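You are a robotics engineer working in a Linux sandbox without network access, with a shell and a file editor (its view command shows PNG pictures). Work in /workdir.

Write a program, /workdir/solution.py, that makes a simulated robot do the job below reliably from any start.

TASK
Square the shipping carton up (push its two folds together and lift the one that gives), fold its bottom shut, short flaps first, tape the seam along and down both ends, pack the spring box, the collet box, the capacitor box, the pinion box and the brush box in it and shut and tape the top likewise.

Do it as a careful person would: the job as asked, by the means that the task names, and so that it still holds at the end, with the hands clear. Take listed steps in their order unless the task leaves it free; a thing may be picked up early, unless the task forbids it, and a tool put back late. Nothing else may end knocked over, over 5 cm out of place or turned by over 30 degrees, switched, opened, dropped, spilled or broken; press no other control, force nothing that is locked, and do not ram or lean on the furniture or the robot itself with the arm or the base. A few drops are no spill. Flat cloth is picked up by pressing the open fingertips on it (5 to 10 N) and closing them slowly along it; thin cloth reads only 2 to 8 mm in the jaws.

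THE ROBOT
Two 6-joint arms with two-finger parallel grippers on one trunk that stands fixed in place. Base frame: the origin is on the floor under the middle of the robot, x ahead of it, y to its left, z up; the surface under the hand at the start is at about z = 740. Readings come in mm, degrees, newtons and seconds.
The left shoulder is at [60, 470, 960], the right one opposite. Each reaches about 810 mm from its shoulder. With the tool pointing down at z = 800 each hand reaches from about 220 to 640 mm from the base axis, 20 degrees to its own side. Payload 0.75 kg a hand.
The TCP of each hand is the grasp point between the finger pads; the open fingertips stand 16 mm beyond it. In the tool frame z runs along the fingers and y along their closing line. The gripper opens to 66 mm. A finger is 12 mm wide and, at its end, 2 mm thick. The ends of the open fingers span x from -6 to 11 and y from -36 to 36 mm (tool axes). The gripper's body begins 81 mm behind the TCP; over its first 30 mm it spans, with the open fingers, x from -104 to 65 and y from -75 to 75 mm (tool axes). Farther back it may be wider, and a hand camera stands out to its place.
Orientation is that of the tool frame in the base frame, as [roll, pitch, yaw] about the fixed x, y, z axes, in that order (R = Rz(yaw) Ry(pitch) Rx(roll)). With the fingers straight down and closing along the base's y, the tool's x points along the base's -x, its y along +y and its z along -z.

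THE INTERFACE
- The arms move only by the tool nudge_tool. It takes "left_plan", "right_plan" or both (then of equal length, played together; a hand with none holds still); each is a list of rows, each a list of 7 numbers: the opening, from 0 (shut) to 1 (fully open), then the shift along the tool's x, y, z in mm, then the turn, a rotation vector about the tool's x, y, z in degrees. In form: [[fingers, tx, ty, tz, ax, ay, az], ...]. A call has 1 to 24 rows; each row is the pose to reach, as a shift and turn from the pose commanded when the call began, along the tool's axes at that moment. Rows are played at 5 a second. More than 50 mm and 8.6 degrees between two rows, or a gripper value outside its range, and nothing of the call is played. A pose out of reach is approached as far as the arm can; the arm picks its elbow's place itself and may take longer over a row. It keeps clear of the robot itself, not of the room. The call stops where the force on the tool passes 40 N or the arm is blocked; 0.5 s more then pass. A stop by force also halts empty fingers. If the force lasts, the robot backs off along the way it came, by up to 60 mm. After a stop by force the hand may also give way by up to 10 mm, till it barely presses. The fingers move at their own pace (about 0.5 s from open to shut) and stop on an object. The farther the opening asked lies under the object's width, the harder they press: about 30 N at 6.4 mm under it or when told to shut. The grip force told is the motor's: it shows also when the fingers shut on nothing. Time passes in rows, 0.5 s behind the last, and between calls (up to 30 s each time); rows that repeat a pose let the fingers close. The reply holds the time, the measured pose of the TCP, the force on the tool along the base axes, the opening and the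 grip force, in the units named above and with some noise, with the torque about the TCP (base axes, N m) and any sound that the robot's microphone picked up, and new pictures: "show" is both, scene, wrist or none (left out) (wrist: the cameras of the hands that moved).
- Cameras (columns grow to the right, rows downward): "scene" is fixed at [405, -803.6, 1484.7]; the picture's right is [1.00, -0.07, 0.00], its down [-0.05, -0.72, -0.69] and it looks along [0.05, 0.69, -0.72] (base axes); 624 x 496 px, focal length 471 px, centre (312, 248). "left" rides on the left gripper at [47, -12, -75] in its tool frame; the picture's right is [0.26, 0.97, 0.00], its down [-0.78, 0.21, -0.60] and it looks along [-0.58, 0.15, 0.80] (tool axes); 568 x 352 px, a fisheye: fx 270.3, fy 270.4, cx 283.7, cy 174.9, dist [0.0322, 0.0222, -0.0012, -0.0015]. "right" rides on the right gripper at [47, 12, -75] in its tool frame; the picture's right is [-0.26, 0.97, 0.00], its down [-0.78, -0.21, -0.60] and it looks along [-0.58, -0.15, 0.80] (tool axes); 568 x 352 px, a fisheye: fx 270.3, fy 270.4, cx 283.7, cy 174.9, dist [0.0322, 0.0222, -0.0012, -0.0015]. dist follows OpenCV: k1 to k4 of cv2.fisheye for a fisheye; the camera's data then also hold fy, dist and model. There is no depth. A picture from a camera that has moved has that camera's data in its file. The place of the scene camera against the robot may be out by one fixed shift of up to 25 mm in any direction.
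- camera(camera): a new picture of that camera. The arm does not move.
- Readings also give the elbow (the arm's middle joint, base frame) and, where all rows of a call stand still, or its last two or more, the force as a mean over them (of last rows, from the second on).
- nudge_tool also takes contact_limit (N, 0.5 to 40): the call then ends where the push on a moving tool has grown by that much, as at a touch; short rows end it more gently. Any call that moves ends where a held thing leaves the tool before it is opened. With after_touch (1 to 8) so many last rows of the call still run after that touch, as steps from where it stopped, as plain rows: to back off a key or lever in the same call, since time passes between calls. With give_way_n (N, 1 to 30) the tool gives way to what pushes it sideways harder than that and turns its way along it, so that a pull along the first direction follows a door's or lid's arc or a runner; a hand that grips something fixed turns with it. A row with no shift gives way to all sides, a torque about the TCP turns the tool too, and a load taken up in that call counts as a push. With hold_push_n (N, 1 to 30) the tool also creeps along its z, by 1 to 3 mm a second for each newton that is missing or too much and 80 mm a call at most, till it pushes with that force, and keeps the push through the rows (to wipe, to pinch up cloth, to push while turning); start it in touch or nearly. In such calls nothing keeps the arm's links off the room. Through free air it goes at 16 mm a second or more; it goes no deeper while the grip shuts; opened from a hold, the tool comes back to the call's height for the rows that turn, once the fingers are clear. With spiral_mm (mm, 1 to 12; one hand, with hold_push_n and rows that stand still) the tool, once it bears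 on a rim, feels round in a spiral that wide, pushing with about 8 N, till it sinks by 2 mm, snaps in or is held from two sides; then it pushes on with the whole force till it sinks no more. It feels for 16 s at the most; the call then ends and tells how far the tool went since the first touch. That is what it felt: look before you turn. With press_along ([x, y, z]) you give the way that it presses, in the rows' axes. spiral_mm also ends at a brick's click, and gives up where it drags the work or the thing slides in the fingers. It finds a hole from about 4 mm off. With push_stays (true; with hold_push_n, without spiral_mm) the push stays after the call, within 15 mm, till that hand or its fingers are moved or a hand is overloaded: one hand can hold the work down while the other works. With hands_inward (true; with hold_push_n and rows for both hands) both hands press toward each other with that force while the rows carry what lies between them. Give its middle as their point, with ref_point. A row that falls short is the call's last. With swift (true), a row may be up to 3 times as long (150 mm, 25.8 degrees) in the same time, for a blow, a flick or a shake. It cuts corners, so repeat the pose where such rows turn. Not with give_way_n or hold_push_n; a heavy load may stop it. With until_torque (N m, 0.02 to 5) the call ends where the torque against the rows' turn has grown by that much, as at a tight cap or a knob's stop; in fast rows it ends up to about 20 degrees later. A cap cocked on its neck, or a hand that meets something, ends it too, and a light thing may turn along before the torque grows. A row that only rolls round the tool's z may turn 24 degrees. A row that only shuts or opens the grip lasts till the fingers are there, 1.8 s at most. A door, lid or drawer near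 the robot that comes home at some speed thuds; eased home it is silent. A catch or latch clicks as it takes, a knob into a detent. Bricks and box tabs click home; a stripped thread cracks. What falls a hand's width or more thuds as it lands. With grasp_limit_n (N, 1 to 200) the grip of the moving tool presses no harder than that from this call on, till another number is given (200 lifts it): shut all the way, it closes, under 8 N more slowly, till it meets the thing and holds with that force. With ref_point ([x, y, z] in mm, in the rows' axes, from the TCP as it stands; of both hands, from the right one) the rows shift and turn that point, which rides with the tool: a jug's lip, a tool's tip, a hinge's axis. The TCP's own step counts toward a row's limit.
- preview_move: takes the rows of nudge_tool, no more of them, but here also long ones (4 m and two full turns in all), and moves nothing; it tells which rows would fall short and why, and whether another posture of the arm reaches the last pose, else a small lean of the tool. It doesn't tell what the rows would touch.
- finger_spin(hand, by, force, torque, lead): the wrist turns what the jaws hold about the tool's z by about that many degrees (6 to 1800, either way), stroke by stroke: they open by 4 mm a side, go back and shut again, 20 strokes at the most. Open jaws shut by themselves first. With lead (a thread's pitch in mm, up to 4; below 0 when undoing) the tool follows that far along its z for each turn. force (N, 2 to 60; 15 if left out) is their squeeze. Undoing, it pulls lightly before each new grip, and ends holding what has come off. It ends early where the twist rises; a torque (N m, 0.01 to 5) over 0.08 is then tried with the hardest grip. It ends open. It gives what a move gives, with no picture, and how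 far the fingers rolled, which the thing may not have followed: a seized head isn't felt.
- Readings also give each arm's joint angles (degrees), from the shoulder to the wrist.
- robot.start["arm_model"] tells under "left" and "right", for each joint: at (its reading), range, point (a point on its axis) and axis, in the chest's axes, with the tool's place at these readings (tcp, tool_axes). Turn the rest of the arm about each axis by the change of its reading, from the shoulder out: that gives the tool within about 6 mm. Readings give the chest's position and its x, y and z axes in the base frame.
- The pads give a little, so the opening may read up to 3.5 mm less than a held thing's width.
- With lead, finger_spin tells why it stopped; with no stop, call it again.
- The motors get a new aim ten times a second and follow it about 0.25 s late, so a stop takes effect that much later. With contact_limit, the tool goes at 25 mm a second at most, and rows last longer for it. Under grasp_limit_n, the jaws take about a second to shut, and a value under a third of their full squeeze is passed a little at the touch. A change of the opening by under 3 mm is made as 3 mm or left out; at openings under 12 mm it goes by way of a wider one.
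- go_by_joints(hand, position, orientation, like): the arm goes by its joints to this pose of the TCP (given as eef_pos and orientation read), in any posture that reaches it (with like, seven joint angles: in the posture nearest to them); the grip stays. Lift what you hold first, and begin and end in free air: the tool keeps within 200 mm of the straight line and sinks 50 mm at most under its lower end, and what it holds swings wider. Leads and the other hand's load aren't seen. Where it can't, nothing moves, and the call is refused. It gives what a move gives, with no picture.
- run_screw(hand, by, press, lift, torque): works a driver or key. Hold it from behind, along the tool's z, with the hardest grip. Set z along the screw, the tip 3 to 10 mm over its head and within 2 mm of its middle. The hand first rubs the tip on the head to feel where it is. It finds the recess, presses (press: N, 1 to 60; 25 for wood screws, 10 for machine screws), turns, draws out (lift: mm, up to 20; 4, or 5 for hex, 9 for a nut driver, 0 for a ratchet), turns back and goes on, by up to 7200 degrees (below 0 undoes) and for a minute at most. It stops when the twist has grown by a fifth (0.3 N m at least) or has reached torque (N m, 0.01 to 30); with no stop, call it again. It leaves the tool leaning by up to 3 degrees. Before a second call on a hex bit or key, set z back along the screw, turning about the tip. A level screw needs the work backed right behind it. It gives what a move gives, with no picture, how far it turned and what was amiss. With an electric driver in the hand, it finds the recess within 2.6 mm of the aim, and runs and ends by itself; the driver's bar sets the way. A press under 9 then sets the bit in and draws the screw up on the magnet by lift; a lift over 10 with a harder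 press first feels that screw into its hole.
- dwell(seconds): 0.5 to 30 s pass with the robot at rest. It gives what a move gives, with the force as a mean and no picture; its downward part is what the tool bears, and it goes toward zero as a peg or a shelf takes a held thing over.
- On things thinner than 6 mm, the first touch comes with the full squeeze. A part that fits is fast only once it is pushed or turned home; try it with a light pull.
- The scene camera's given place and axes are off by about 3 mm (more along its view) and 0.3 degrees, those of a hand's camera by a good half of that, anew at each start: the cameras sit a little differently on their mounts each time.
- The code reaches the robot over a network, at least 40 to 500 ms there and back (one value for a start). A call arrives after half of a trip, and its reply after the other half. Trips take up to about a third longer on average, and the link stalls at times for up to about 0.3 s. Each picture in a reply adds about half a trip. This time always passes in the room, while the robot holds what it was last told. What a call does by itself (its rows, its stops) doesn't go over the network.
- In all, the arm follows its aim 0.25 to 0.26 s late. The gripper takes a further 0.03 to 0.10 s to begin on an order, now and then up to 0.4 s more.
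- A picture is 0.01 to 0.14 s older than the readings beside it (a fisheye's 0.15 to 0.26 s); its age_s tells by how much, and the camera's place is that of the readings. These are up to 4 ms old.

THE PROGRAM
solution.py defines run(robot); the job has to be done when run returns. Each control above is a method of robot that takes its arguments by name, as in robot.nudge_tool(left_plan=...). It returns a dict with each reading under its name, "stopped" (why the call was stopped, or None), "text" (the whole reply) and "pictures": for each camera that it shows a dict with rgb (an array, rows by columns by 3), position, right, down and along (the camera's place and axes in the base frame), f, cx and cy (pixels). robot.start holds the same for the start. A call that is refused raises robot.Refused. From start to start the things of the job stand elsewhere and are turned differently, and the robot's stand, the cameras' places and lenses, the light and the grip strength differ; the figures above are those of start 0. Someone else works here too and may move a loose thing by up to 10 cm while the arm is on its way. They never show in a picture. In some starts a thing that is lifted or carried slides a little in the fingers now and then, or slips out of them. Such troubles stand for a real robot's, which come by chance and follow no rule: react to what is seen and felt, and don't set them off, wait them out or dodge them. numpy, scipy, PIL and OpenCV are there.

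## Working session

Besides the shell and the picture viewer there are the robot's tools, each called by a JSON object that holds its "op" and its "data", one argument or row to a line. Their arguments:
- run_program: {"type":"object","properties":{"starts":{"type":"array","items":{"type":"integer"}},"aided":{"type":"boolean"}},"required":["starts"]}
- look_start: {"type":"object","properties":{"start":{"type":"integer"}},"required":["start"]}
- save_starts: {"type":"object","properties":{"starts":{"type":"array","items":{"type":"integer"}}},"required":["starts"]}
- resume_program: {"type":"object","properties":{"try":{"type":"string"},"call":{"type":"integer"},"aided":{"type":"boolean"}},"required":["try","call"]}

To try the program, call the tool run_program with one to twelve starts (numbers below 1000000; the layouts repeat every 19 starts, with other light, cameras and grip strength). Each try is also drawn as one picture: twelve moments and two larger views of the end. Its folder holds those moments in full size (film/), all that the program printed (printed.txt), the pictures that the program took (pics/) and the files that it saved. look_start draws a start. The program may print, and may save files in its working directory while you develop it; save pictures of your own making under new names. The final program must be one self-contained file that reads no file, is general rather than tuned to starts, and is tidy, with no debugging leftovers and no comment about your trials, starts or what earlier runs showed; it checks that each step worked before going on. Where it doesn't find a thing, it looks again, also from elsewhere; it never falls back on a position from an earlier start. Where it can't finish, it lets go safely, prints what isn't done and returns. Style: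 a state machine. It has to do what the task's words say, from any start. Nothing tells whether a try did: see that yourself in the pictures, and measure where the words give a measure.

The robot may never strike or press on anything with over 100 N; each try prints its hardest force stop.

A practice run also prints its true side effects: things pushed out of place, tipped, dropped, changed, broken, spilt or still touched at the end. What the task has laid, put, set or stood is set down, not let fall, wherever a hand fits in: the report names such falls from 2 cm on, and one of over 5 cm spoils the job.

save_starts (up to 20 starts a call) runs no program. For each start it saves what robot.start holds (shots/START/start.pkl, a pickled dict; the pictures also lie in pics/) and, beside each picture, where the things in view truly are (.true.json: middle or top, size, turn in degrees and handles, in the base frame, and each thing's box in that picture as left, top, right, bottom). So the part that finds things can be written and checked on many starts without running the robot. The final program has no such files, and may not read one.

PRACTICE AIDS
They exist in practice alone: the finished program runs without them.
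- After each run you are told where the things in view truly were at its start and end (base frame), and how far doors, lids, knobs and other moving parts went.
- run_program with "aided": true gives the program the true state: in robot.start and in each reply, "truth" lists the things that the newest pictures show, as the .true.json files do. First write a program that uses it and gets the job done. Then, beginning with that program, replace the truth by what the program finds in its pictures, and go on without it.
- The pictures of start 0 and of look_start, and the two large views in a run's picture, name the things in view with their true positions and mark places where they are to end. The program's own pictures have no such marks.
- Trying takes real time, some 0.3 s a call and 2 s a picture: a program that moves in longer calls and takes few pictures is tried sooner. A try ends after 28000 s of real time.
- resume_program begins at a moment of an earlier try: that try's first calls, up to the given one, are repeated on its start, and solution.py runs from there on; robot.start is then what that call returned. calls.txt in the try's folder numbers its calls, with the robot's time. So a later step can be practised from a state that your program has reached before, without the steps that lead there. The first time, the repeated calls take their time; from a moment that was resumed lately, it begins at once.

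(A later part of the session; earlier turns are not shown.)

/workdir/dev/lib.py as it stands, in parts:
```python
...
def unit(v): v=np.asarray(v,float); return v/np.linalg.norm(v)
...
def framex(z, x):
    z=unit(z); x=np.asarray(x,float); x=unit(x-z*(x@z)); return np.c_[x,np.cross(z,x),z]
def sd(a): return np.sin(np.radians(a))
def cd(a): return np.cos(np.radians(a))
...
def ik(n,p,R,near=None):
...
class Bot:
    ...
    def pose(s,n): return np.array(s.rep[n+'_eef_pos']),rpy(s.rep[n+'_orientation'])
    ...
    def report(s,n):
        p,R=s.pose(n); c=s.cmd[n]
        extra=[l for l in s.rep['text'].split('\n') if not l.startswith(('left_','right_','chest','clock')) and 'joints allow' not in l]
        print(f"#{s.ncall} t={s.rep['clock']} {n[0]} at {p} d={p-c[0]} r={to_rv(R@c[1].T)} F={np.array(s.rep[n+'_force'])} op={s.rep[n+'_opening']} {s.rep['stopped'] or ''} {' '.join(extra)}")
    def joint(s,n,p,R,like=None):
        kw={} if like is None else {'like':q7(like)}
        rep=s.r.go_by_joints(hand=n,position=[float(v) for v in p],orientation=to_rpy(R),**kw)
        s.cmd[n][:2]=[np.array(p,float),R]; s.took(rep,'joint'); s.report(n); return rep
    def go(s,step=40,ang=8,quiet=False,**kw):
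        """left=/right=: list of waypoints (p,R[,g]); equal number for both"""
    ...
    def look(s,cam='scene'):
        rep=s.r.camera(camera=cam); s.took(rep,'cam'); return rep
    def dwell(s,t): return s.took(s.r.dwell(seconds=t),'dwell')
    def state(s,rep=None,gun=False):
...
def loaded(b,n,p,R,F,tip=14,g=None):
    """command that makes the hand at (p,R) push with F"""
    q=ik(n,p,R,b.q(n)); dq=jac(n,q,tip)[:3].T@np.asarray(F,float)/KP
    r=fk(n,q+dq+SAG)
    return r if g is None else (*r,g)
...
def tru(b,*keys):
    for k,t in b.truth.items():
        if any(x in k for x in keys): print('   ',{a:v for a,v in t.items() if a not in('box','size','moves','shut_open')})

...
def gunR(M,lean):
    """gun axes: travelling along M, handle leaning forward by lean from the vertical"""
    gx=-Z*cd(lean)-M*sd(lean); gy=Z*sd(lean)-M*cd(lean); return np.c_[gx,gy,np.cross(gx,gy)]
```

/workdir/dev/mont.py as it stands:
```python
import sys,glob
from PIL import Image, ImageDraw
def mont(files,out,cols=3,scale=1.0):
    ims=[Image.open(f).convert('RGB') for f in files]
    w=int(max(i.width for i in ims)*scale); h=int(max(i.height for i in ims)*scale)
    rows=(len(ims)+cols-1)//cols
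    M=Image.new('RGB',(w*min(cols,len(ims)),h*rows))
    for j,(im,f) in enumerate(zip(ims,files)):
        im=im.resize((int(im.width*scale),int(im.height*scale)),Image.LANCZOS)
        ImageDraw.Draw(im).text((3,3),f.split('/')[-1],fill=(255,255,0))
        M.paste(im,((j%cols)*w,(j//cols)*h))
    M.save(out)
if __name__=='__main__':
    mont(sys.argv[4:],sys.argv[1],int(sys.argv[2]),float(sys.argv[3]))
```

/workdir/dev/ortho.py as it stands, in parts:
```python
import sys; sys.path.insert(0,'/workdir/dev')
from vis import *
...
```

View /workdir/view/a.png

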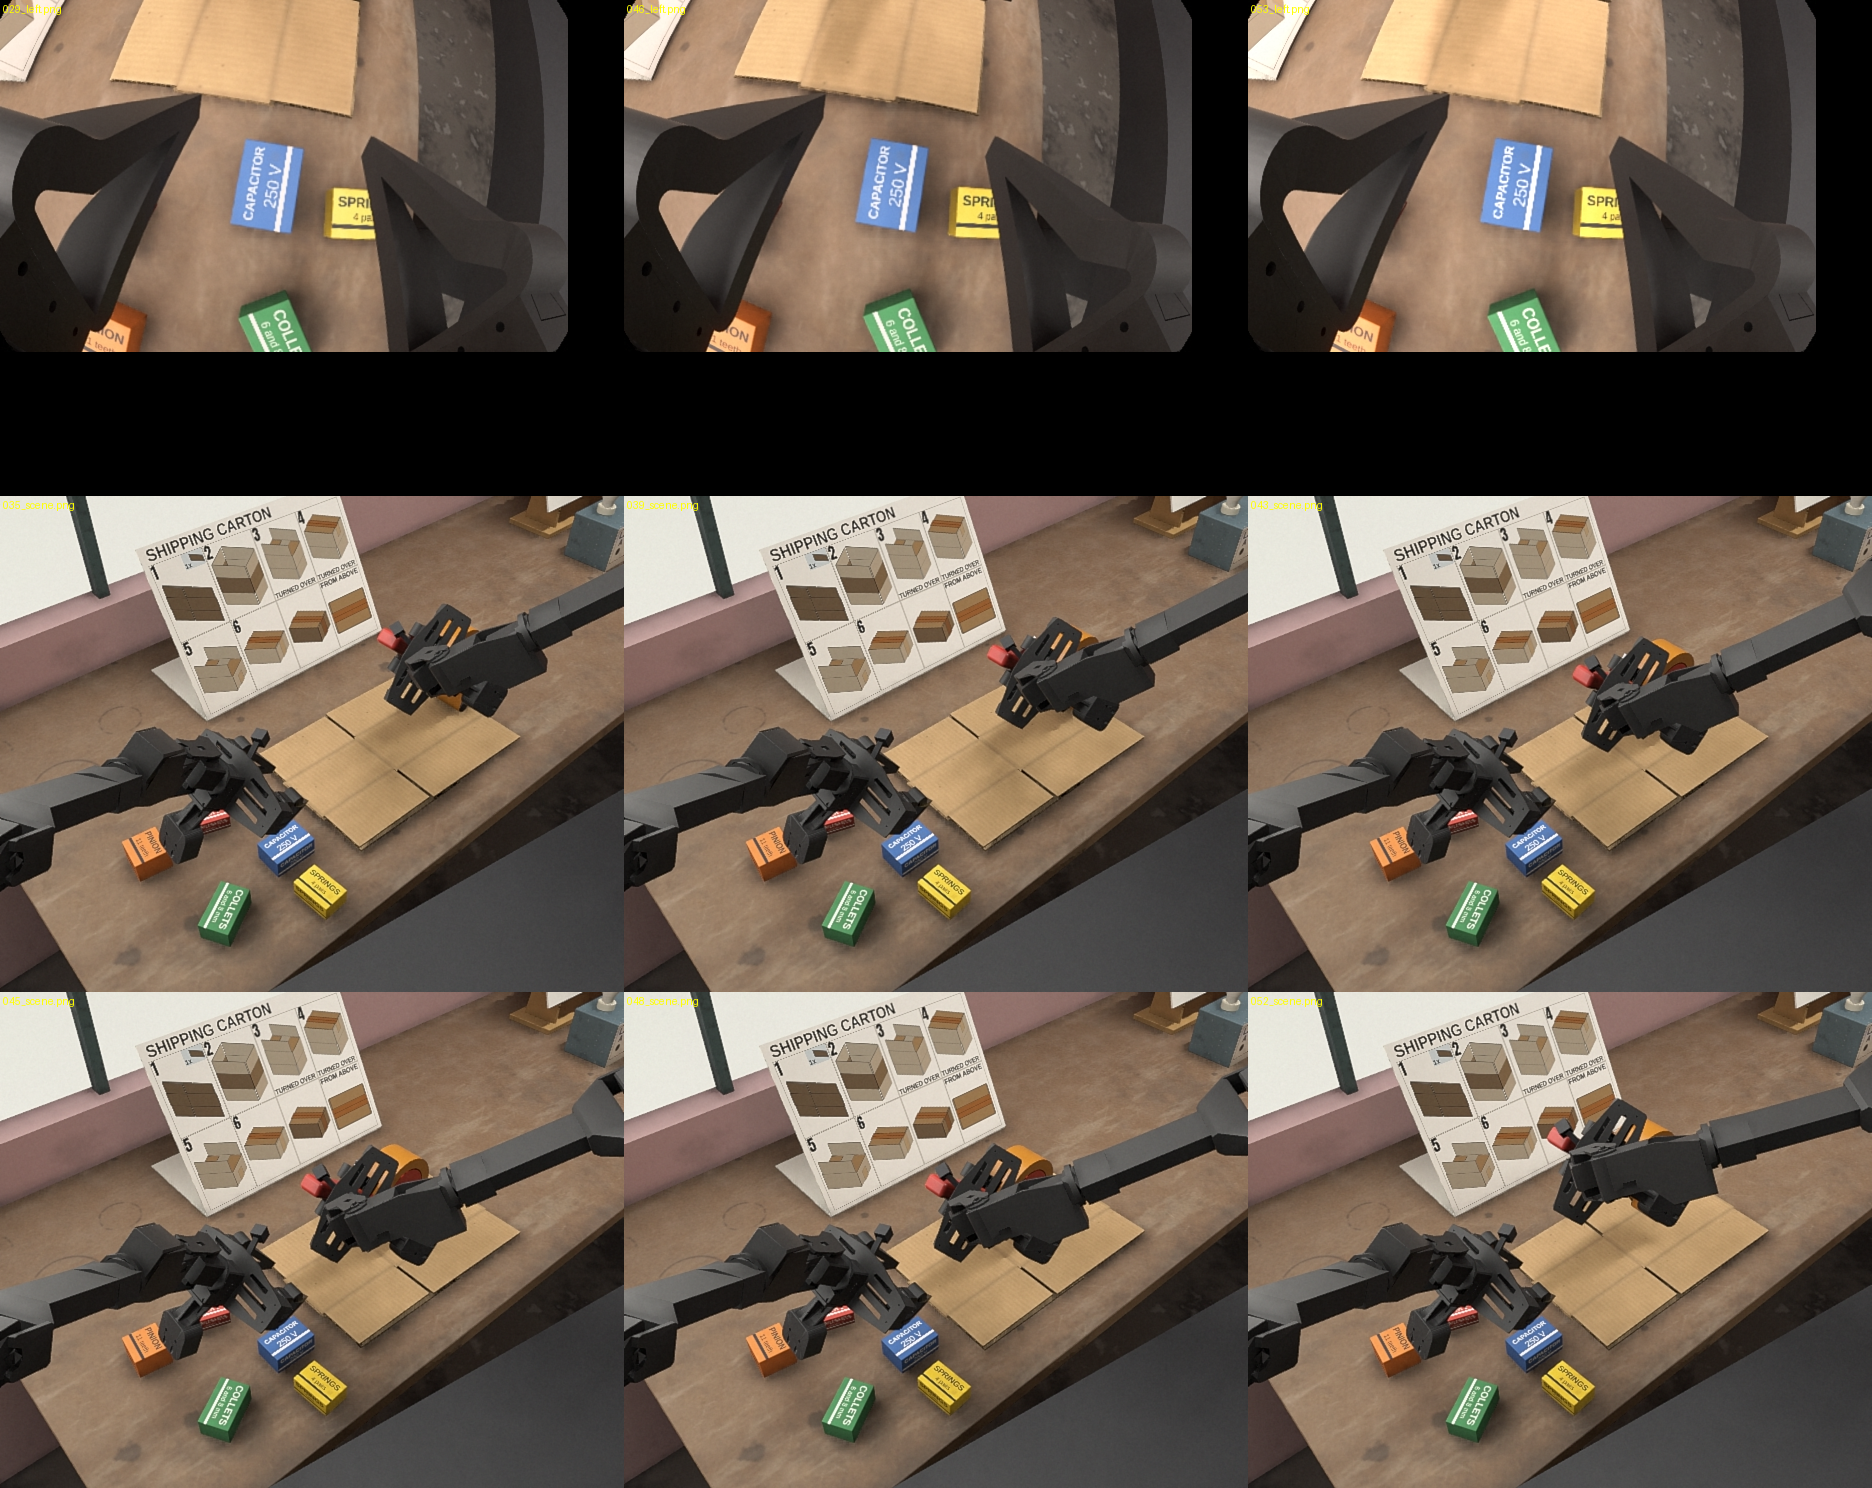

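```bash
cd /workdir && cat >> dev/lib.py <<'EOF'

CAMP={'left':np.array([47,-12,-75.]),'right':np.array([47,12,-75.])}
def aim(n,at,frm,up=Z,near=None,tiltup=22):
    """tool pose that puts the hand camera at frm, seeing `at` above the fingertips"""
    d=unit(np.asarray(at,float)-frm); u=unit(up-d*(up@d)); a=36-tiltup
    z=d*cd(a)+u*sd(a); R=framex(z,u)
    return np.asarray(frm)-R@CAMP[n],R
EOF
cat > solution.py <<'EOF'
import sys; sys.path.insert(0,'/workdir/dev')
from lib import *
def run(robot):
    b=Bot(robot,('021_start13',47))
    rel_p=np.array([-215.2,34.1,-5.]); rel_R=framex([sd(43),0,-cd(43)],[-cd(43),0,-sd(43)])
    M=unit([-0.156,0.988,0])
    def H(r,lean):
        A=gunR(M,lean); return (r+A@rel_p,A@rel_R)
    S=np.array([503,-385,753+12.])
    b.go(quiet=True,right=H(S+80*Z+40*M,45))
    r=S+60*Z+40*M
    for frm,up in(([470,-120,830],-Z),([380,-130,830],-Z)):
        p,R=aim('left',r,np.array(frm,float),up); print(ik('left',p,R))
    p,R=aim('left',r,np.array([440,-20,860.]),Z); print(ik('left',p,R))
    b.joint('left',p,R); b.look('left')
    for lean,d in ((70,-25),(20,-25)):
        b.go(quiet=True,right=H(S+50*Z,lean))
        b.go(quiet=True,step=5,right=H(S+d*Z,lean)); b.look(); tru(b,'tape'); b.report('right')
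        b.go(quiet=True,step=5,right=H(S+d*Z+80*M,lean)); b.look('left'); tru(b,'tape'); b.report('right')
        b.go(quiet=True,step=5,right=H(S+d*Z-10*M,lean)); b.look('left'); tru(b,'tape'); b.report('right')
        b.go(quiet=True,step=8,right=H(S+80*Z,lean)); b.look('left')
EOF
```

```text
(no output)
```

{"op": "resume_program", "data": {
  "try": "runs/021_start13",
  "call": 47,
  "aided": true
}}

```text
start 13: the program ran to its end; ended at 81 s after 21 calls; force stops 1, the hardest at 40 N; side effects: sp gun is still touched; picture: runs/022_start13/film.png
truly, at the start (base frame, mm): shipping carton middle [468.0, -157.0, 742.0], turned -81.0 degrees; spring box middle [299.0, 15.0, 753.0], turned -166.0 degrees; shipping carton inside top [426.0, -164.0, 818.0], turned -81.0 degrees; collet box middle [334.0, 137.0, 755.0], turned 130.0 degrees; capacitor box middle [383.0, 19.0, 756.0], turned -81.0 degrees; pinion box middle [474.0, 189.0, 758.0], turned -179.0 degrees; brush box middle [493.0, 88.0, 752.0], turned -100.0 degrees; shipping carton back bottom flap middle [406.0, -319.0, 751.0], turned to 0.0 degrees (shut 90.0, open 0.0); shipping carton front bottom flap middle [382.0, -171.0, 742.0], turned to 0.0 degrees (shut 90.0, open 0.0); shipping carton back wall middle [491.0, -305.0, 751.0], turned to 178.0 degrees (shut 90.0, open 0.0); shipping carton left bottom flap middle [381.0, -135.0, 748.0], turned to 0.0 degrees (shut 90.0, open 0.0); shipping carton left wall middle [462.0, -122.0, 748.0], turned to 2.0 degrees (shut 90.0, open 0.0); shipping carton back top flap middle [576.0, -292.0, 751.0], turned to 0.0 degrees (shut 90.0, open 0.0); shipping carton front top flap middle [553.0, -144.0, 742.0], turned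 to 0.0 degrees (shut 90.0, open 0.0); shipping carton left top flap middle [544.0, -110.0, 748.0], turned to 0.0 degrees (shut 90.0, open 0.0); red tape gun middle [552.0, -537.0, 769.0], turned 14.0 degrees
truly, at the end (base frame, mm): shipping carton middle [491.0, -207.0, 742.0], turned -81.0 degrees; spring box middle [299.0, 15.0, 753.0], turned -166.0 degrees; shipping carton inside top [450.0, -214.0, 818.0], turned -81.0 degrees; collet box middle [334.0, 137.0, 755.0], turned 130.0 degrees; capacitor box middle [447.0, -66.0, 756.0], turned -72.0 degrees; pinion box middle [474.0, 189.0, 758.0], turned -179.0 degrees; brush box middle [493.0, 88.0, 752.0], turned -100.0 degrees; red tape gun middle [515.0, -461.0, 1031.0], turned -78.0 degrees; shipping carton left wall middle [485.0, -172.0, 748.0], turned to 2.0 degrees (shut 90.0, open 0.0); shipping carton left bottom flap middle [404.0, -186.0, 748.0], turned to 0.0 degrees (shut 90.0, open 0.0); shipping carton front bottom flap middle [406.0, -221.0, 742.0], turned to 0.1 degrees (shut 90.0, open 0.0); shipping carton left top flap middle [567.0, -159.0, 748.0], turned to 0.0 degrees (shut 90.0, open 0.0); shipping carton front top flap middle [576.0, -193.0, 742.0], turned to 0.0 degrees (shut 90.0, open 0.0); shipping carton back wall middle [515.0, -355.0, 751.0], turned to 178.0 degrees (shut 90.0, open 0.0); shipping carton back bottom flap middle [430.0, -369.0, 751.0], turned to 0.0 degrees (shut 90.0, open 0.0); shipping carton back top flap middle [600.0, -341.0, 751.0], turned to 0.0 degrees (shut 90.0, open 0.0)
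truly, parts that move: shipping carton back bottom flap turns from 90 (shut) to 0 (open) degrees: 0 at the start, 0 to 0 on the way, 0 at the end; shipping carton front bottom flap turns from 90 (shut) to 0 (open) degrees: 0 at the start, 0 to 0.1 on the way, 0.1 at the end; shipping carton back wall turns from 90 (shut) to 0 (open) degrees: 178 at the start, 178 to 178 on the way, 178 at the end; shipping carton left bottom flap turns from 90 (shut) to 0 (open) degrees: 0 at the start, 0 to 0 on the way, 0 at the end; shipping carton left wall turns from 90 (shut) to 0 (open) degrees: 2 at the start, 2 to 2 on the way, 2 at the end; shipping carton back top flap turns from 90 (shut) to 0 (open) degrees: 0 at the start, 0 to 0 on the way, 0 at the end; shipping carton front top flap turns from 90 (shut) to 0 (open) degrees: 0 at the start, 0 to 0 on the way, 0 at the end; shipping carton left top flap turns from 90 (shut) to 0 (open) degrees: 0 at the start, 0 to 0 on the way, 0 at the end
[-12.5 -10.4  49.2] r=[ 1.7 -0.8 -4.7] F=[  8.3 -10.1  -8.6] op=66.0 stopped (left hand): the force on the tool passed its limit at 40 N (the readings are from after the stop); the commanded pose is now the measured one stops so far: 1, the hardest at 40 N stopped (left hand): the force on the tool passed its limit at 40 N (the readings are from after the stop); the commanded pose is now the measured one
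    {'name': 'red tape gun', 'centre': [479.0, -269.0, 875.0], 'yaw': -78.0, 'tilt': 86, 'foot_top_z': [761.0, 989.0], 'handles': [[458.0, -177.0, 891.0]]}
#53 t=52.4 r at [ 473.2 -199.4  889.5] d=[-5.  -3.4 43.9] r=[-0.1  3.3 -0.9] F=[-5.2 -7.2  0.2] op=21.8  right hand out of reach, approached as far as the arm can: row 2 (row 2: the arm would meet the other arm; short by 7.0 mm and 0.0 degrees) stops so far: 1, the hardest at 40 N
    {'name': 'red tape gun', 'centre': [479.0, -268.0, 875.0], 'yaw': -78.0, 'tilt': 86, 'foot_top_z': [761.0, 989.0], 'handles': [[458.0, -177.0, 891.0]]}
#55 t=53.6 r at [ 473.3 -199.2  889.6] d=[  7.6 -82.2  44. ] r=[-0.1  3.2 -0.9] F=[-5.  -8.   0.1] op=21.8  right hand out of reach, approached as far as the arm can: row 1 (row 1: the arm would meet the other arm; short by 5.0 mm and 0.0 degrees) stops so far: 1, the hardest at 40 N
    {'name': 'red tape gun', 'centre': [490.0, -354.0, 869.0], 'yaw': -78.0, 'tilt': 85, 'foot_top_z': [756.0, 982.0], 'handles': [[469.0, -262.0, 885.0]]}
#57 t=58.2 r at [ 485.2 -283.8  884. ] d=[  5.4 -77.9  38.4] r=[-0.7  3.6 -0.6] F=[  5.7   7.1 -10.1] op=21.8  stops so far: 1, the hardest at 40 N
    {'name': 'red tape gun', 'centre': [512.0, -458.0, 943.0], 'yaw': -73.0, 'tilt': 92, 'foot_top_z': [777.0, 1110.0], 'handles': [[499.0, -411.0, 1025.0]]}
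#62 t=68.1 r at [ 510.3 -422.7 1003.2] d=[  8.8 -79.5  49.3] r=[ 0.2  2.9 -1.2] F=[ 1.  -0.6  1.1] op=21.8  stops so far: 1, the hardest at 40 N
    {'name': 'red tape gun', 'centre': [495.0, -380.0, 934.0], 'yaw': -76.0, 'tilt': 91, 'foot_top_z': [769.0, 1100.0], 'handles': [[484.0, -334.0, 1016.0]]}
#64 t=72.3 r at [ 495.7 -345.9  996. ] d=[  6.7 -81.8  42.1] r=[-0.2  3.5 -1. ] F=[-7.3 -5.6 -3.9] op=21.8  stops so far: 1, the hardest at 40 N
    {'name': 'red tape gun', 'centre': [513.0, -466.0, 932.0], 'yaw': -76.0, 'tilt': 91, 'foot_top_z': [766.0, 1098.0], 'handles': [[502.0, -419.0, 1014.0]]}
#66 t=76.9 r at [ 512.4 -429.4  992. ] d=[  9.4 -76.4  38.1] r=[ 0.1  4.  -0.9] F=[ 9.8  4.8 -4.8] op=21.8  stops so far: 1, the hardest at 40 N
```

```bash
cd /workdir && R=$(ls -d runs/* | tail -1); python3 dev/mont.py view/a.png 3 1.0 $(ls $R/pics/*left.png | tail -7)
```

```text
(no output)
```

View /workdir/view/a.png

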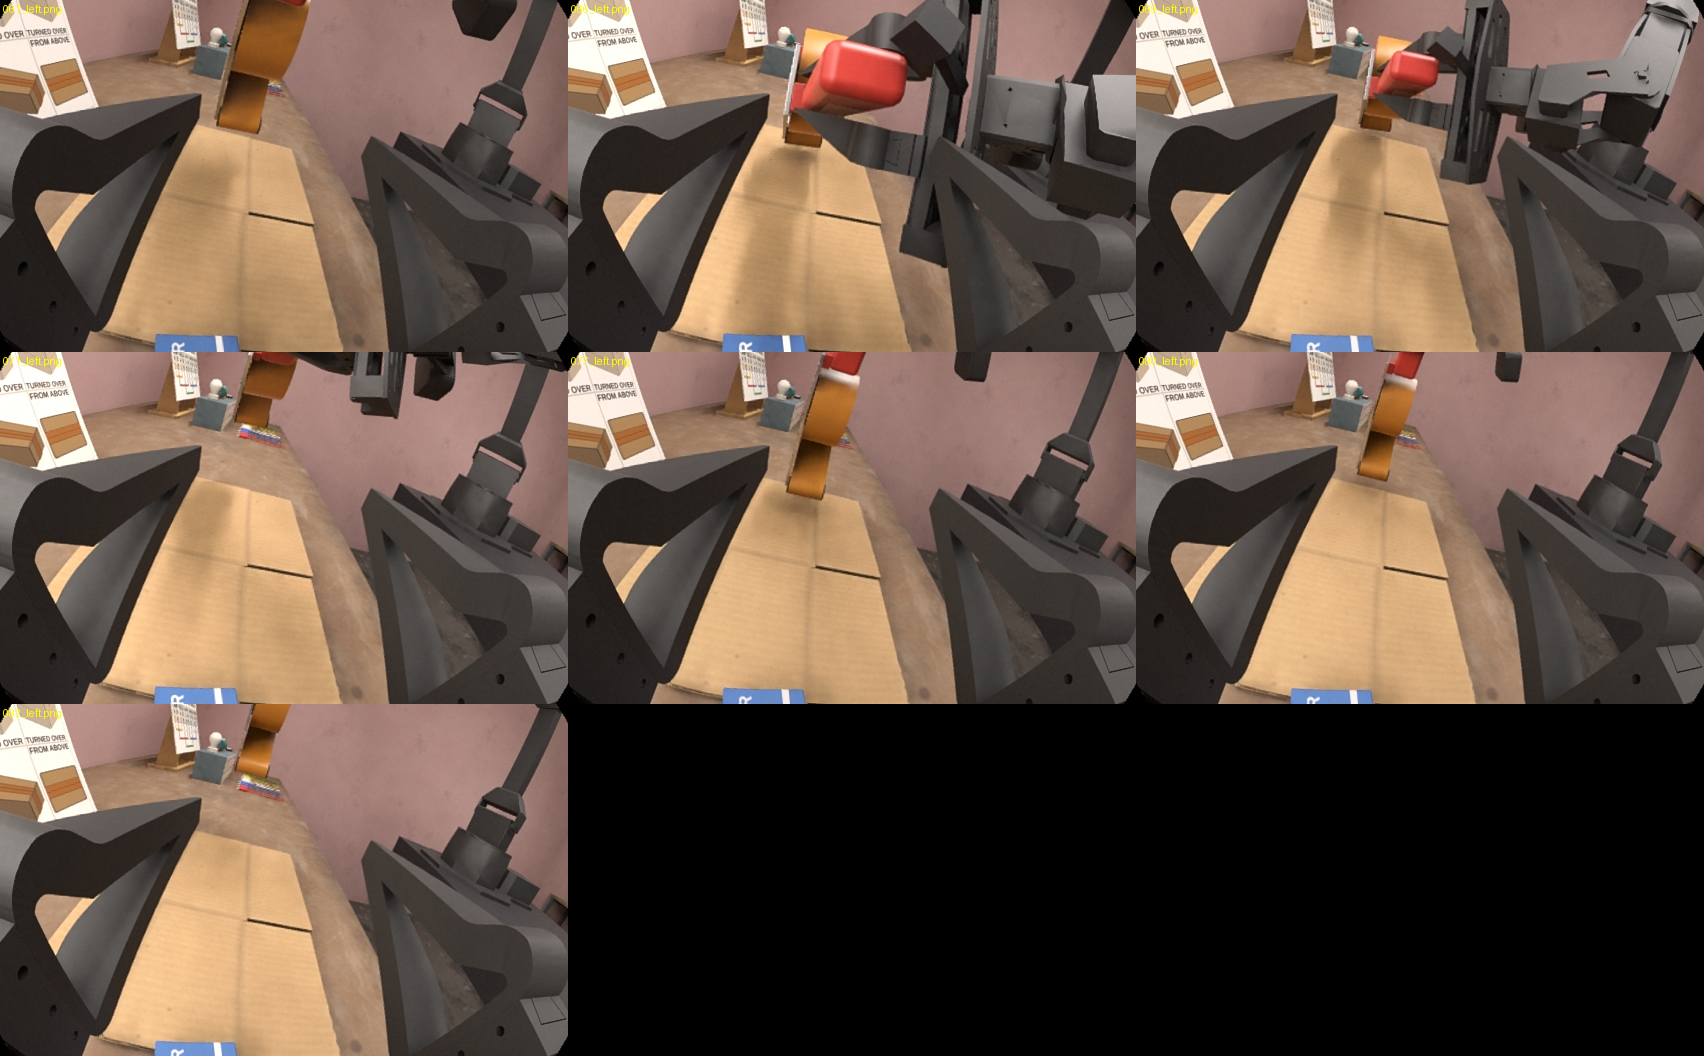

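```bash
cd /workdir && cat > solution.py <<'EOF'
import sys; sys.path.insert(0,'/workdir/dev')
from lib import *
def run(robot):
    b=Bot(robot,('021_start13',47))
    rel_p=np.array([-215.2,34.1,-5.]); rel_R=framex([sd(43),0,-cd(43)],[-cd(43),0,-sd(43)])
    M=unit([-0.156,0.988,0])
    def H(r,lean):
        A=gunR(M,lean); return (r+A@rel_p,A@rel_R)
    S=np.array([503,-385,753+12.])
    b.go(quiet=True,left=([330,200,1000],None))
    b.go(quiet=True,right=H(S+80*Z+40*M,45))
    for lean,d in ((62,-30),(20,-25)):
        b.go(quiet=True,right=H(S+50*Z,lean))
        b.go(quiet=True,step=5,right=H(S+d*Z,lean)); b.dwell(2); b.look(); tru(b,'tape'); b.report('right')
        b.go(quiet=True,step=5,right=H(S+d*Z+100*M,lean)); b.look(); tru(b,'tape'); b.report('right')
        b.go(quiet=True,step=5,right=H(S+d*Z+30*M,lean)); b.look(); tru(b,'tape'); b.report('right')
        b.go(quiet=True,step=8,right=H(S+80*Z+30*M,lean)); b.look()
    b.go(quiet=True,right=H(S+140*Z-30*M,20)); b.look()
EOF
```

```text
(no output)
```

{"op": "resume_program", "data": {
  "try": "runs/021_start13",
  "call": 47,
  "aided": true
}}

```text
start 13: the program ran to its end; ended at 92 s after 24 calls; force stops 0; side effects: sp gun is still touched; picture: runs/023_start13/film.png
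truly, at the start (base frame, mm): shipping carton middle [468.0, -157.0, 742.0], turned -81.0 degrees; spring box middle [299.0, 15.0, 753.0], turned -166.0 degrees; shipping carton inside top [426.0, -164.0, 818.0], turned -81.0 degrees; collet box middle [334.0, 137.0, 755.0], turned 130.0 degrees; capacitor box middle [383.0, 19.0, 756.0], turned -81.0 degrees; pinion box middle [474.0, 189.0, 758.0], turned -179.0 degrees; brush box middle [493.0, 88.0, 752.0], turned -100.0 degrees; shipping carton back bottom flap middle [406.0, -319.0, 751.0], turned to 0.0 degrees (shut 90.0, open 0.0); shipping carton front bottom flap middle [382.0, -171.0, 742.0], turned to 0.0 degrees (shut 90.0, open 0.0); shipping carton back wall middle [491.0, -305.0, 751.0], turned to 178.0 degrees (shut 90.0, open 0.0); shipping carton left bottom flap middle [381.0, -135.0, 748.0], turned to 0.0 degrees (shut 90.0, open 0.0); shipping carton left wall middle [462.0, -122.0, 748.0], turned to 2.0 degrees (shut 90.0, open 0.0); shipping carton back top flap middle [576.0, -292.0, 751.0], turned to 0.0 degrees (shut 90.0, open 0.0); shipping carton front top flap middle [553.0, -144.0, 742.0], turned to 0.0 degrees (shut 90.0, open 0.0); shipping carton left top flap middle [544.0, -110.0, 748.0], turned to 0.0 degrees (shut 90.0, open 0.0); red tape gun middle [552.0, -537.0, 769.0], turned 14.0 degrees
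truly, at the end (base frame, mm): shipping carton middle [468.0, -157.0, 742.0], turned -81.0 degrees; spring box middle [299.0, 15.0, 753.0], turned -166.0 degrees; shipping carton inside top [426.0, -164.0, 818.0], turned -81.0 degrees; collet box middle [334.0, 137.0, 755.0], turned 130.0 degrees; capacitor box middle [383.0, 19.0, 756.0], turned -81.0 degrees; pinion box middle [474.0, 189.0, 758.0], turned -179.0 degrees; brush box middle [493.0, 88.0, 752.0], turned -100.0 degrees; red tape gun middle [495.0, -412.0, 1031.0], turned -94.0 degrees; shipping carton back wall middle [491.0, -305.0, 751.0], turned to 178.0 degrees (shut 90.0, open 0.0); shipping carton back bottom flap middle [406.0, -319.0, 751.0], turned to 0.0 degrees (shut 90.0, open 0.0); shipping carton back top flap middle [576.0, -292.0, 751.0], turned to 0.0 degrees (shut 90.0, open 0.0); shipping carton front bottom flap middle [382.0, -171.0, 742.0], turned to 0.0 degrees (shut 90.0, open 0.0); shipping carton front top flap middle [553.0, -144.0, 742.0], turned to -0.0 degrees (shut 90.0, open 0.0); shipping carton left bottom flap middle [381.0, -135.0, 748.0], turned to 0.0 degrees (shut 90.0, open 0.0); shipping carton left wall middle [462.0, -122.0, 748.0], turned to 2.0 degrees (shut 90.0, open 0.0); shipping carton left top flap middle [544.0, -110.0, 748.0], turned to 0.0 degrees (shut 90.0, open 0.0)
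truly, parts that move: shipping carton back bottom flap turns from 90 (shut) to 0 (open) degrees: 0 at the start, 0 to 0 on the way, 0 at the end; shipping carton front bottom flap turns from 90 (shut) to 0 (open) degrees: 0 at the start, 0 to 0 on the way, 0 at the end; shipping carton back wall turns from 90 (shut) to 0 (open) degrees: 178 at the start, 178 to 178 on the way, 178 at the end; shipping carton left bottom flap turns from 90 (shut) to 0 (open) degrees: 0 at the start, 0 to 0 on the way, 0 at the end; shipping carton left wall turns from 90 (shut) to 0 (open) degrees: 2 at the start, 2 to 2 on the way, 2 at the end; shipping carton back top flap turns from 90 (shut) to 0 (open) degrees: 0 at the start, 0 to 0 on the way, 0 at the end; shipping carton front top flap turns from 90 (shut) to 0 (open) degrees: 0 at the start, 0 to 0 on the way, -0 at the end; shipping carton left top flap turns from 90 (shut) to 0 (open) degrees: 0 at the start, 0 to 0 on the way, 0 at the end
    {'name': 'red tape gun', 'centre': [490.0, -283.0, 853.0], 'yaw': -75.0, 'tilt': 89, 'foot_top_z': [744.0, 962.0], 'handles': [[465.0, -192.0, 867.0]]}
#53 t=56.6 r at [ 481.5 -213.7  867.5] d=[ 0.7 -1.4  1.4] r=[-2.7  0.4  1. ] F=[-1.2 -2.5  8.7] op=23.1  
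    {'name': 'red tape gun', 'centre': [477.0, -192.0, 854.0], 'yaw': -76.0, 'tilt': 87, 'foot_top_z': [747.0, 960.0], 'handles': [[453.0, -101.0, 865.0]]}
#55 t=61.7 r at [ 468.9 -123.2  864.7] d=[ 3.7 -9.6 -1.4] r=[-2.7  0.2  0.1] F=[ -5.  -11.2   7.8] op=23.8  
    {'name': 'red tape gun', 'centre': [481.0, -253.0, 848.0], 'yaw': -77.0, 'tilt': 81, 'foot_top_z': [744.0, 952.0], 'handles': [[457.0, -161.0, 856.0]]}
#57 t=65.5 r at [ 473.7 -183.2  855.8] d=[ -2.4  -0.5 -10.3] r=[-3.2  1.1  1. ] F=[ 3.7  8.6 -2.1] op=24.2  
    {'name': 'red tape gun', 'centre': [507.0, -375.0, 910.0], 'yaw': -74.0, 'tilt': 91, 'foot_top_z': [744.0, 1076.0], 'handles': [[494.0, -326.0, 991.0]]}
#63 t=78.0 r at [ 508.7 -338.9  974.5] d=[ 7.2  4.3 20.6] r=[-0.4 -2.6  1.5] F=[ 3.4  2.6 17.9] op=21.8  
    {'name': 'red tape gun', 'centre': [488.0, -304.0, 907.0], 'yaw': -83.0, 'tilt': 82, 'foot_top_z': [743.0, 1072.0], 'handles': [[476.0, -237.0, 974.0]]}
#65 t=83.0 r at [ 490.6 -253.7  958.3] d=[ 4.7 -9.3  4.4] r=[-3.  -0.6  1.2] F=[-2.6 -6.4  8.5] op=24.6  
    {'name': 'red tape gun', 'centre': [496.0, -358.0, 907.0], 'yaw': -85.0, 'tilt': 82, 'foot_top_z': [741.0, 1072.0], 'handles': [[485.0, -294.0, 975.0]]}
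#67 t=86.7 r at [ 499.1 -309.6  958.6] d=[2.3 3.9 4.7] r=[-1.  -0.7  1. ] F=[3.4 4.4 6.9] op=24.9
```

```bash
cd /workdir && R=$(ls -d runs/* | tail -1); python3 dev/mont.py view/a.png 3 0.9 $(ls $R/pics/*scene.png | tail -9 | sed -n '2p;4p;5p;6p;8p;9p')
```

```text
(no output)
```

View /workdir/view/a.png

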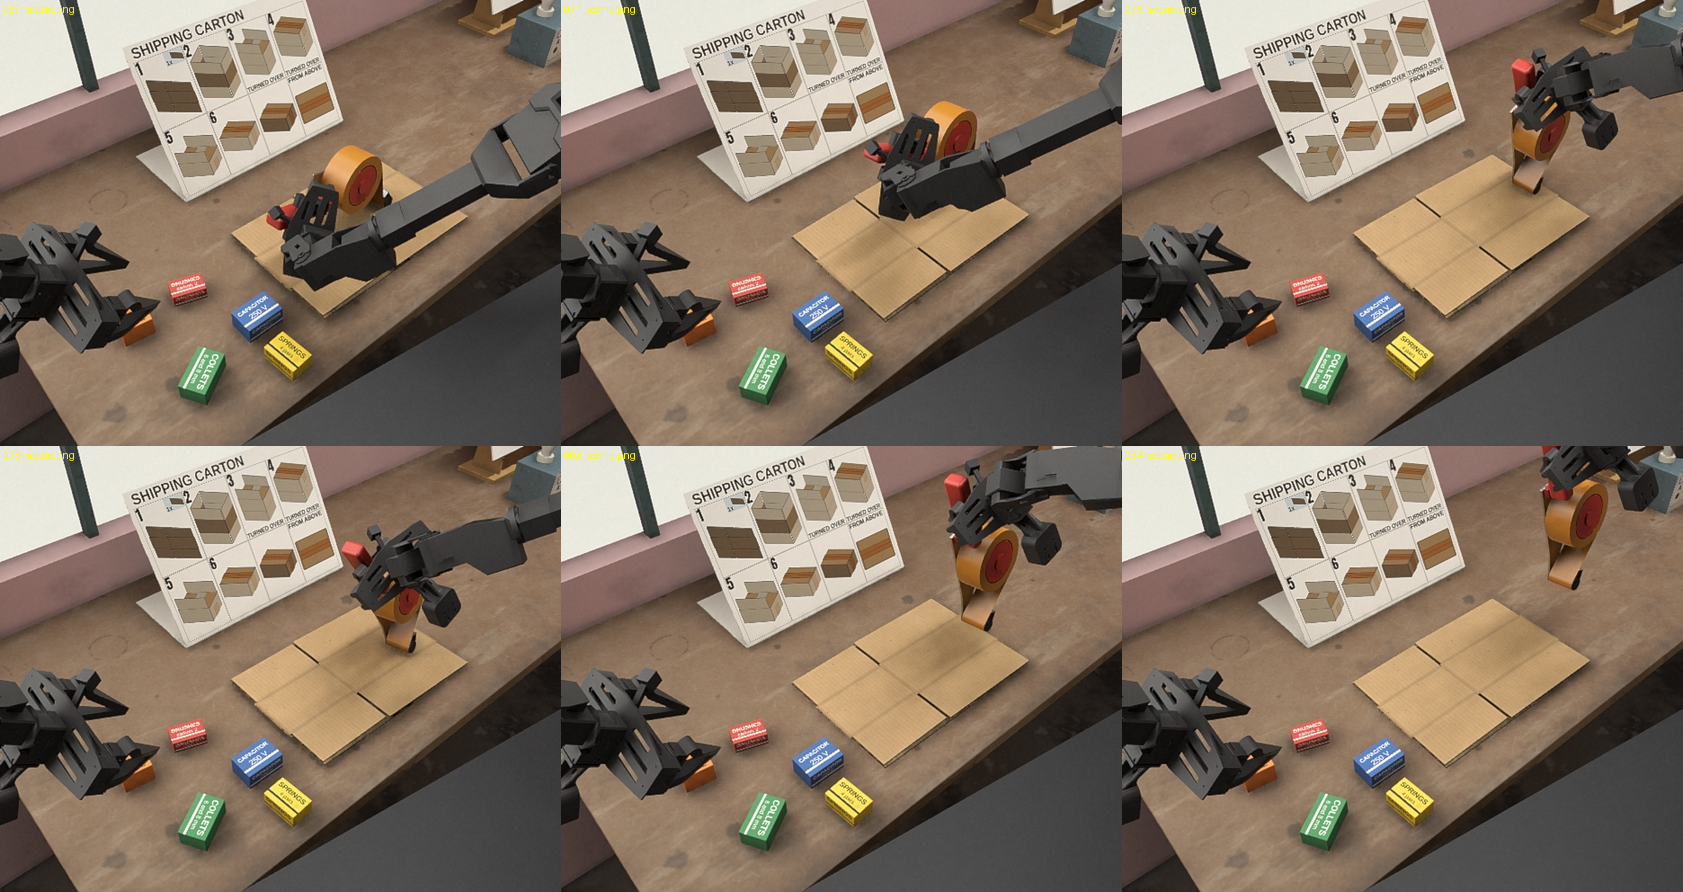

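```bash
cd /workdir
cat > solution.py <<'EOF'
import sys; sys.path.insert(0,'/workdir/dev')
from lib import *
def run(robot):
    b=Bot(robot,('016_start18',42))
    C=np.array([463,-37,740.]); X=np.array([0,-1.,0]); Y=np.cross(Z,X)
    P=lambda x,y,z: C+x*X+y*Y+z*Z
    t=30
    RL=framex(-Z*cd(t)+X*sd(t),-Y); RR=framex(-Z*cd(t)-X*sd(t),-Y)
    pl,_=b.pose('left'); pr,_=b.pose('right')
    arc=lambda a,r=150: P(110+r*cd(a),0,3.5+r*sd(a))
    off=pr-arc(10.4)
    b.go(quiet=True,step=8,left=loaded(b,'left',pl,RL,4*X-6*Z),right=[loaded(b,'right',arc(a)+off,RR,-F*X+3*Z) for a,F in ((20,11),(30,8),(45,5),(60,3))]); b.state(); b.look('right')
    R2=framex(-Z*cd(40)-X*sd(40),-Y)
    # corner between the fingertips
    fork=lambda a,r=150: arc(a,r)+3.5*(X+Z)-2*R2[:,2]
    print(b.pose('right')[0]-fork(60))
    b.go(quiet=True,step=8,right=loaded(b,'right',fork(70),R2,-2*X+0*Z,g=36/66)); b.state(); b.look('right')
    b.go(quiet=True,step=8,right=loaded(b,'right',fork(80),R2,-2*X-4*Z)); b.state(); print(b.pose('right')[0]-fork(80))
    b.go(quiet=True,step=20,left=[(pl-30*X+15*Z,RL),(pl-130*X+130*Z,RL)]); b.state()
    for a in (90,105,120,135):
        b.go(quiet=True,step=8,right=loaded(b,'right',fork(a),R2,-2*X-6*Z)); print(a,b.pose('right')[0]-fork(a),end=''); b.state()
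    b.look('right')
    for a,r in ((120,152),(105,156),(90,160),(80,170),(70,200)):
        b.go(quiet=True,step=8,right=loaded(b,'right',fork(a,r),R2,3*Z)); b.state()
    b.dwell(10); b.state()
EOF
```

```text
(no output)
```

{"op": "resume_program", "data": {
  "try": "runs/016_start18",
  "call": 42,
  "aided": true
}}

```text
start 18: the program ran to its end; ended at 84 s after 31 calls; force stops 0; side effects: none; picture: runs/024_start18/film.png
truly, at the start (base frame, mm): shipping carton middle [463.0, -45.0, 742.0], turned -90.0 degrees; spring box middle [440.0, 269.0, 753.0], turned -82.0 degrees; shipping carton inside top [421.0, -45.0, 818.0], turned -90.0 degrees; collet box middle [370.0, 283.0, 755.0], turned -106.0 degrees; capacitor box middle [462.0, 148.0, 756.0], turned -169.0 degrees; pinion box middle [515.0, 281.0, 758.0], turned -7.0 degrees; brush box middle [593.0, 277.0, 752.0], turned 98.0 degrees; shipping carton front bottom flap middle [377.0, -44.0, 742.0], turned to 0.0 degrees (shut 90.0, open 0.0); shipping carton back bottom flap middle [376.0, -194.0, 751.0], turned to 0.0 degrees (shut 90.0, open 0.0); shipping carton left bottom flap middle [381.0, -9.0, 748.0], turned to 0.0 degrees (shut 90.0, open 0.0); shipping carton right bottom flap middle [380.0, -229.0, 744.0], turned to -0.0 degrees (shut 90.0, open 0.0); shipping carton left wall middle [463.0, -10.0, 748.0], turned to 2.0 degrees (shut 90.0, open 0.0); shipping carton back wall middle [462.0, -195.0, 751.0], turned to 178.0 degrees (shut 90.0, open 0.0); shipping carton right wall middle [462.0, -230.0, 744.0], turned to 2.0 degrees (shut 90.0, open 0.0); shipping carton front top flap middle [550.0, -45.0, 742.0], turned to 0.0 degrees (shut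 90.0, open 0.0); shipping carton left top flap middle [546.0, -10.0, 748.0], turned to 0.0 degrees (shut 90.0, open 0.0)
truly, at the end (base frame, mm): shipping carton middle [462.0, 65.0, 759.0], turned -91.0 degrees; spring box middle [440.0, 269.0, 753.0], turned -82.0 degrees; shipping carton inside top [420.0, 53.0, 835.0], turned -91.0 degrees; collet box middle [370.0, 283.0, 755.0], turned -106.0 degrees; capacitor box middle [463.0, 178.0, 756.0], turned 178.0 degrees; pinion box middle [515.0, 281.0, 758.0], turned -7.0 degrees; brush box middle [593.0, 277.0, 752.0], turned 98.0 degrees; shipping carton left wall middle [462.0, 102.0, 801.0], turned to 25.3 degrees (shut 90.0, open 0.0); shipping carton left bottom flap middle [380.0, 103.0, 801.0], turned to 0.0 degrees (shut 90.0, open 0.0); shipping carton left top flap middle [545.0, 100.0, 801.0], turned to 0.0 degrees (shut 90.0, open 0.0); shipping carton back wall middle [460.0, -80.0, 805.0], turned to 154.7 degrees (shut 90.0, open 0.0); shipping carton right wall middle [460.0, -117.0, 763.0], turned to 25.3 degrees (shut 90.0, open 0.0); shipping carton front bottom flap middle [376.0, 66.0, 759.0], turned to 0.0 degrees (shut 90.0, open 0.0); shipping carton back top flap middle [546.0, -81.0, 805.0], turned to 0.0 degrees (shut 90.0, open 0.0); shipping carton back bottom flap middle [374.0, -79.0, 805.0], turned to 0.0 degrees (shut 90.0, open 0.0); shipping carton right top flap middle [542.0, -118.0, 762.0], turned to -0.0 degrees (shut 90.0, open 0.0)
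truly, parts that move: shipping carton front bottom flap turns from 90 (shut) to 0 (open) degrees: 0 at the start, 0 to 0.1 on the way, 0 at the end; shipping carton back bottom flap turns from 90 (shut) to 0 (open) degrees: 0 at the start, 0 to 0 on the way, 0 at the end; shipping carton left bottom flap turns from 90 (shut) to 0 (open) degrees: 0 at the start, 0 to 0 on the way, 0 at the end; shipping carton right bottom flap turns from 90 (shut) to 0 (open) degrees: -0 at the start, -0 to -0 on the way, -0 at the end; shipping carton left wall turns from 90 (shut) to 0 (open) degrees: 2 at the start, 2 to 82.8 on the way, 25.3 at the end; shipping carton back wall turns from 90 (shut) to 0 (open) degrees: 178 at the start, 97.2 to 178 on the way, 154.7 at the end; shipping carton right wall turns from 90 (shut) to 0 (open) degrees: 2 at the start, 2 to 82.8 on the way, 25.3 at the end; shipping carton front top flap turns from 90 (shut) to 0 (open) degrees: 0 at the start, 0 to 0 on the way, 0 at the end
#44 C[464.0, -38.0, 742.0] yaw-91.0 tilt0 LW=59 RW=59 LBF=0 LTF=0 RBF=-0 BW=121 FBF=0 BTF=0 BBF=0 
[  0.9 -13.5   0.3]
#47 C[463.0, -39.0, 744.0] yaw-91.0 tilt1 LW=77 RW=77 LBF=0 LTF=0 RTF=-0 RBF=-0 BW=103 FBF=0 BTF=0 BBF=0 
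#50 C[468.0, -45.0, 743.0] yaw-89.0 tilt0 LW=83 RW=83 LBF=0 LTF=0 RTF=-0 RBF=-0 BW=97 FBF=0 BTF=0 BBF=0 
[  7.8 -21.7  -7.1]
#52 C[462.0, 65.0, 759.0] yaw-91.0 tilt9 LW=25 BW=155 RW=25 LBF=0 BTF=0 LTF=0 BBF=0 RTF=-0 RBF=-0 
90 [ -6.   -2.5 -11.1]#54 C[462.0, 65.0, 759.0] yaw-91.0 tilt9 BW=155 LW=25 RW=25 BTF=0 BBF=0 LBF=0 RTF=-0 RBF=-0 LTF=0 
105 [ -7.3  -2.6 -11.4]#56 C[462.0, 65.0, 759.0] yaw-91.0 tilt9 BW=155 RW=25 BBF=0 BTF=0 LW=25 RBF=-0 RTF=-0 LBF=0 LTF=0 FBF=0 
120 [ -6.8  -3.4 -12.3]#58 C[462.0, 65.0, 759.0] yaw-91.0 tilt9 BW=155 BBF=0 BTF=0 RW=25 LW=25 RBF=-0 RTF=-0 LBF=0 LTF=0 FBF=0 
135 [ -7.6  -3.8 -13.9]#60 C[462.0, 65.0, 759.0] yaw-91.0 tilt9 BW=155 BBF=0 BTF=0 RW=25 RBF=-0 LW=25 RTF=-0 LBF=0 LTF=0 FBF=0 
#63 C[462.0, 65.0, 759.0] yaw-91.0 tilt9 BW=155 BTF=0 BBF=0 RW=25 LW=25 RTF=-0 RBF=-0 LBF=0 LTF=0 
#65 C[462.0, 65.0, 759.0] yaw-91.0 tilt9 BW=155 BTF=0 LW=25 BBF=0 RW=25 LBF=0 RTF=-0 LTF=0 RBF=-0 
#67 C[462.0, 65.0, 759.0] yaw-91.0 tilt9 BW=155 LW=25 BTF=0 RW=25 LBF=0 BBF=0 LTF=0 RTF=-0 RBF=-0 
#69 C[462.0, 65.0, 759.0] yaw-91.0 tilt9 LW=25 BW=155 LBF=0 LTF=0 RW=25 BTF=0 BBF=0 RTF=-0 RBF=-0 
#71 C[462.0, 65.0, 759.0] yaw-91.0 tilt9 LW=25 LBF=0 LTF=0 BW=155 RW=25 FBF=0 BTF=0 BBF=0 RTF=-0 
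#73 C[462.0, 65.0, 759.0] yaw-91.0 tilt9 LW=25 LBF=0 LTF=0 BW=155 RW=25 FBF=0 BTF=0 BBF=0 RTF=-0
```

```bash
cd /workdir && cat > solution.py <<'EOF'
import sys; sys.path.insert(0,'/workdir/dev')
from lib import *
def run(robot):
    b=Bot(robot,('024_start18',44))
    C=np.array([463,-37,740.]); X=np.array([0,-1.,0]); Y=np.cross(Z,X)
    P=lambda x,y,z: C+x*X+y*Y+z*Z
    pl,_=b.pose('left'); pr,_=b.pose('right')
    RL=framex(-Z*cd(45)+X*sd(45),-Y); RR=framex(-Z*cd(30)-X*sd(30),-Y)
    arc=lambda a,r=150: P(110+r*cd(a),0,3.5+r*sd(a))
    off=np.array([-2.8,-13.9,8.5])
    def to(*A,r=140): b.go(quiet=True,step=12,right=[loaded(b,'right',arc(a,r)+off,RR,-2*X+2*Z) for a in A]); b.state()
    to(45,30,r=140); to(20,12,r=143)
    to(30,45,60,75,86); b.dwell(30); b.state()
    to(75,60,45); to(30,20); 
    to(45,60,75,86); b.dwell(30); b.dwell(30); b.dwell(30); b.dwell(30); b.state()
    to(75,60,45); to(30,20); b.dwell(30); b.state()
EOF
```

```text
(no output)
```

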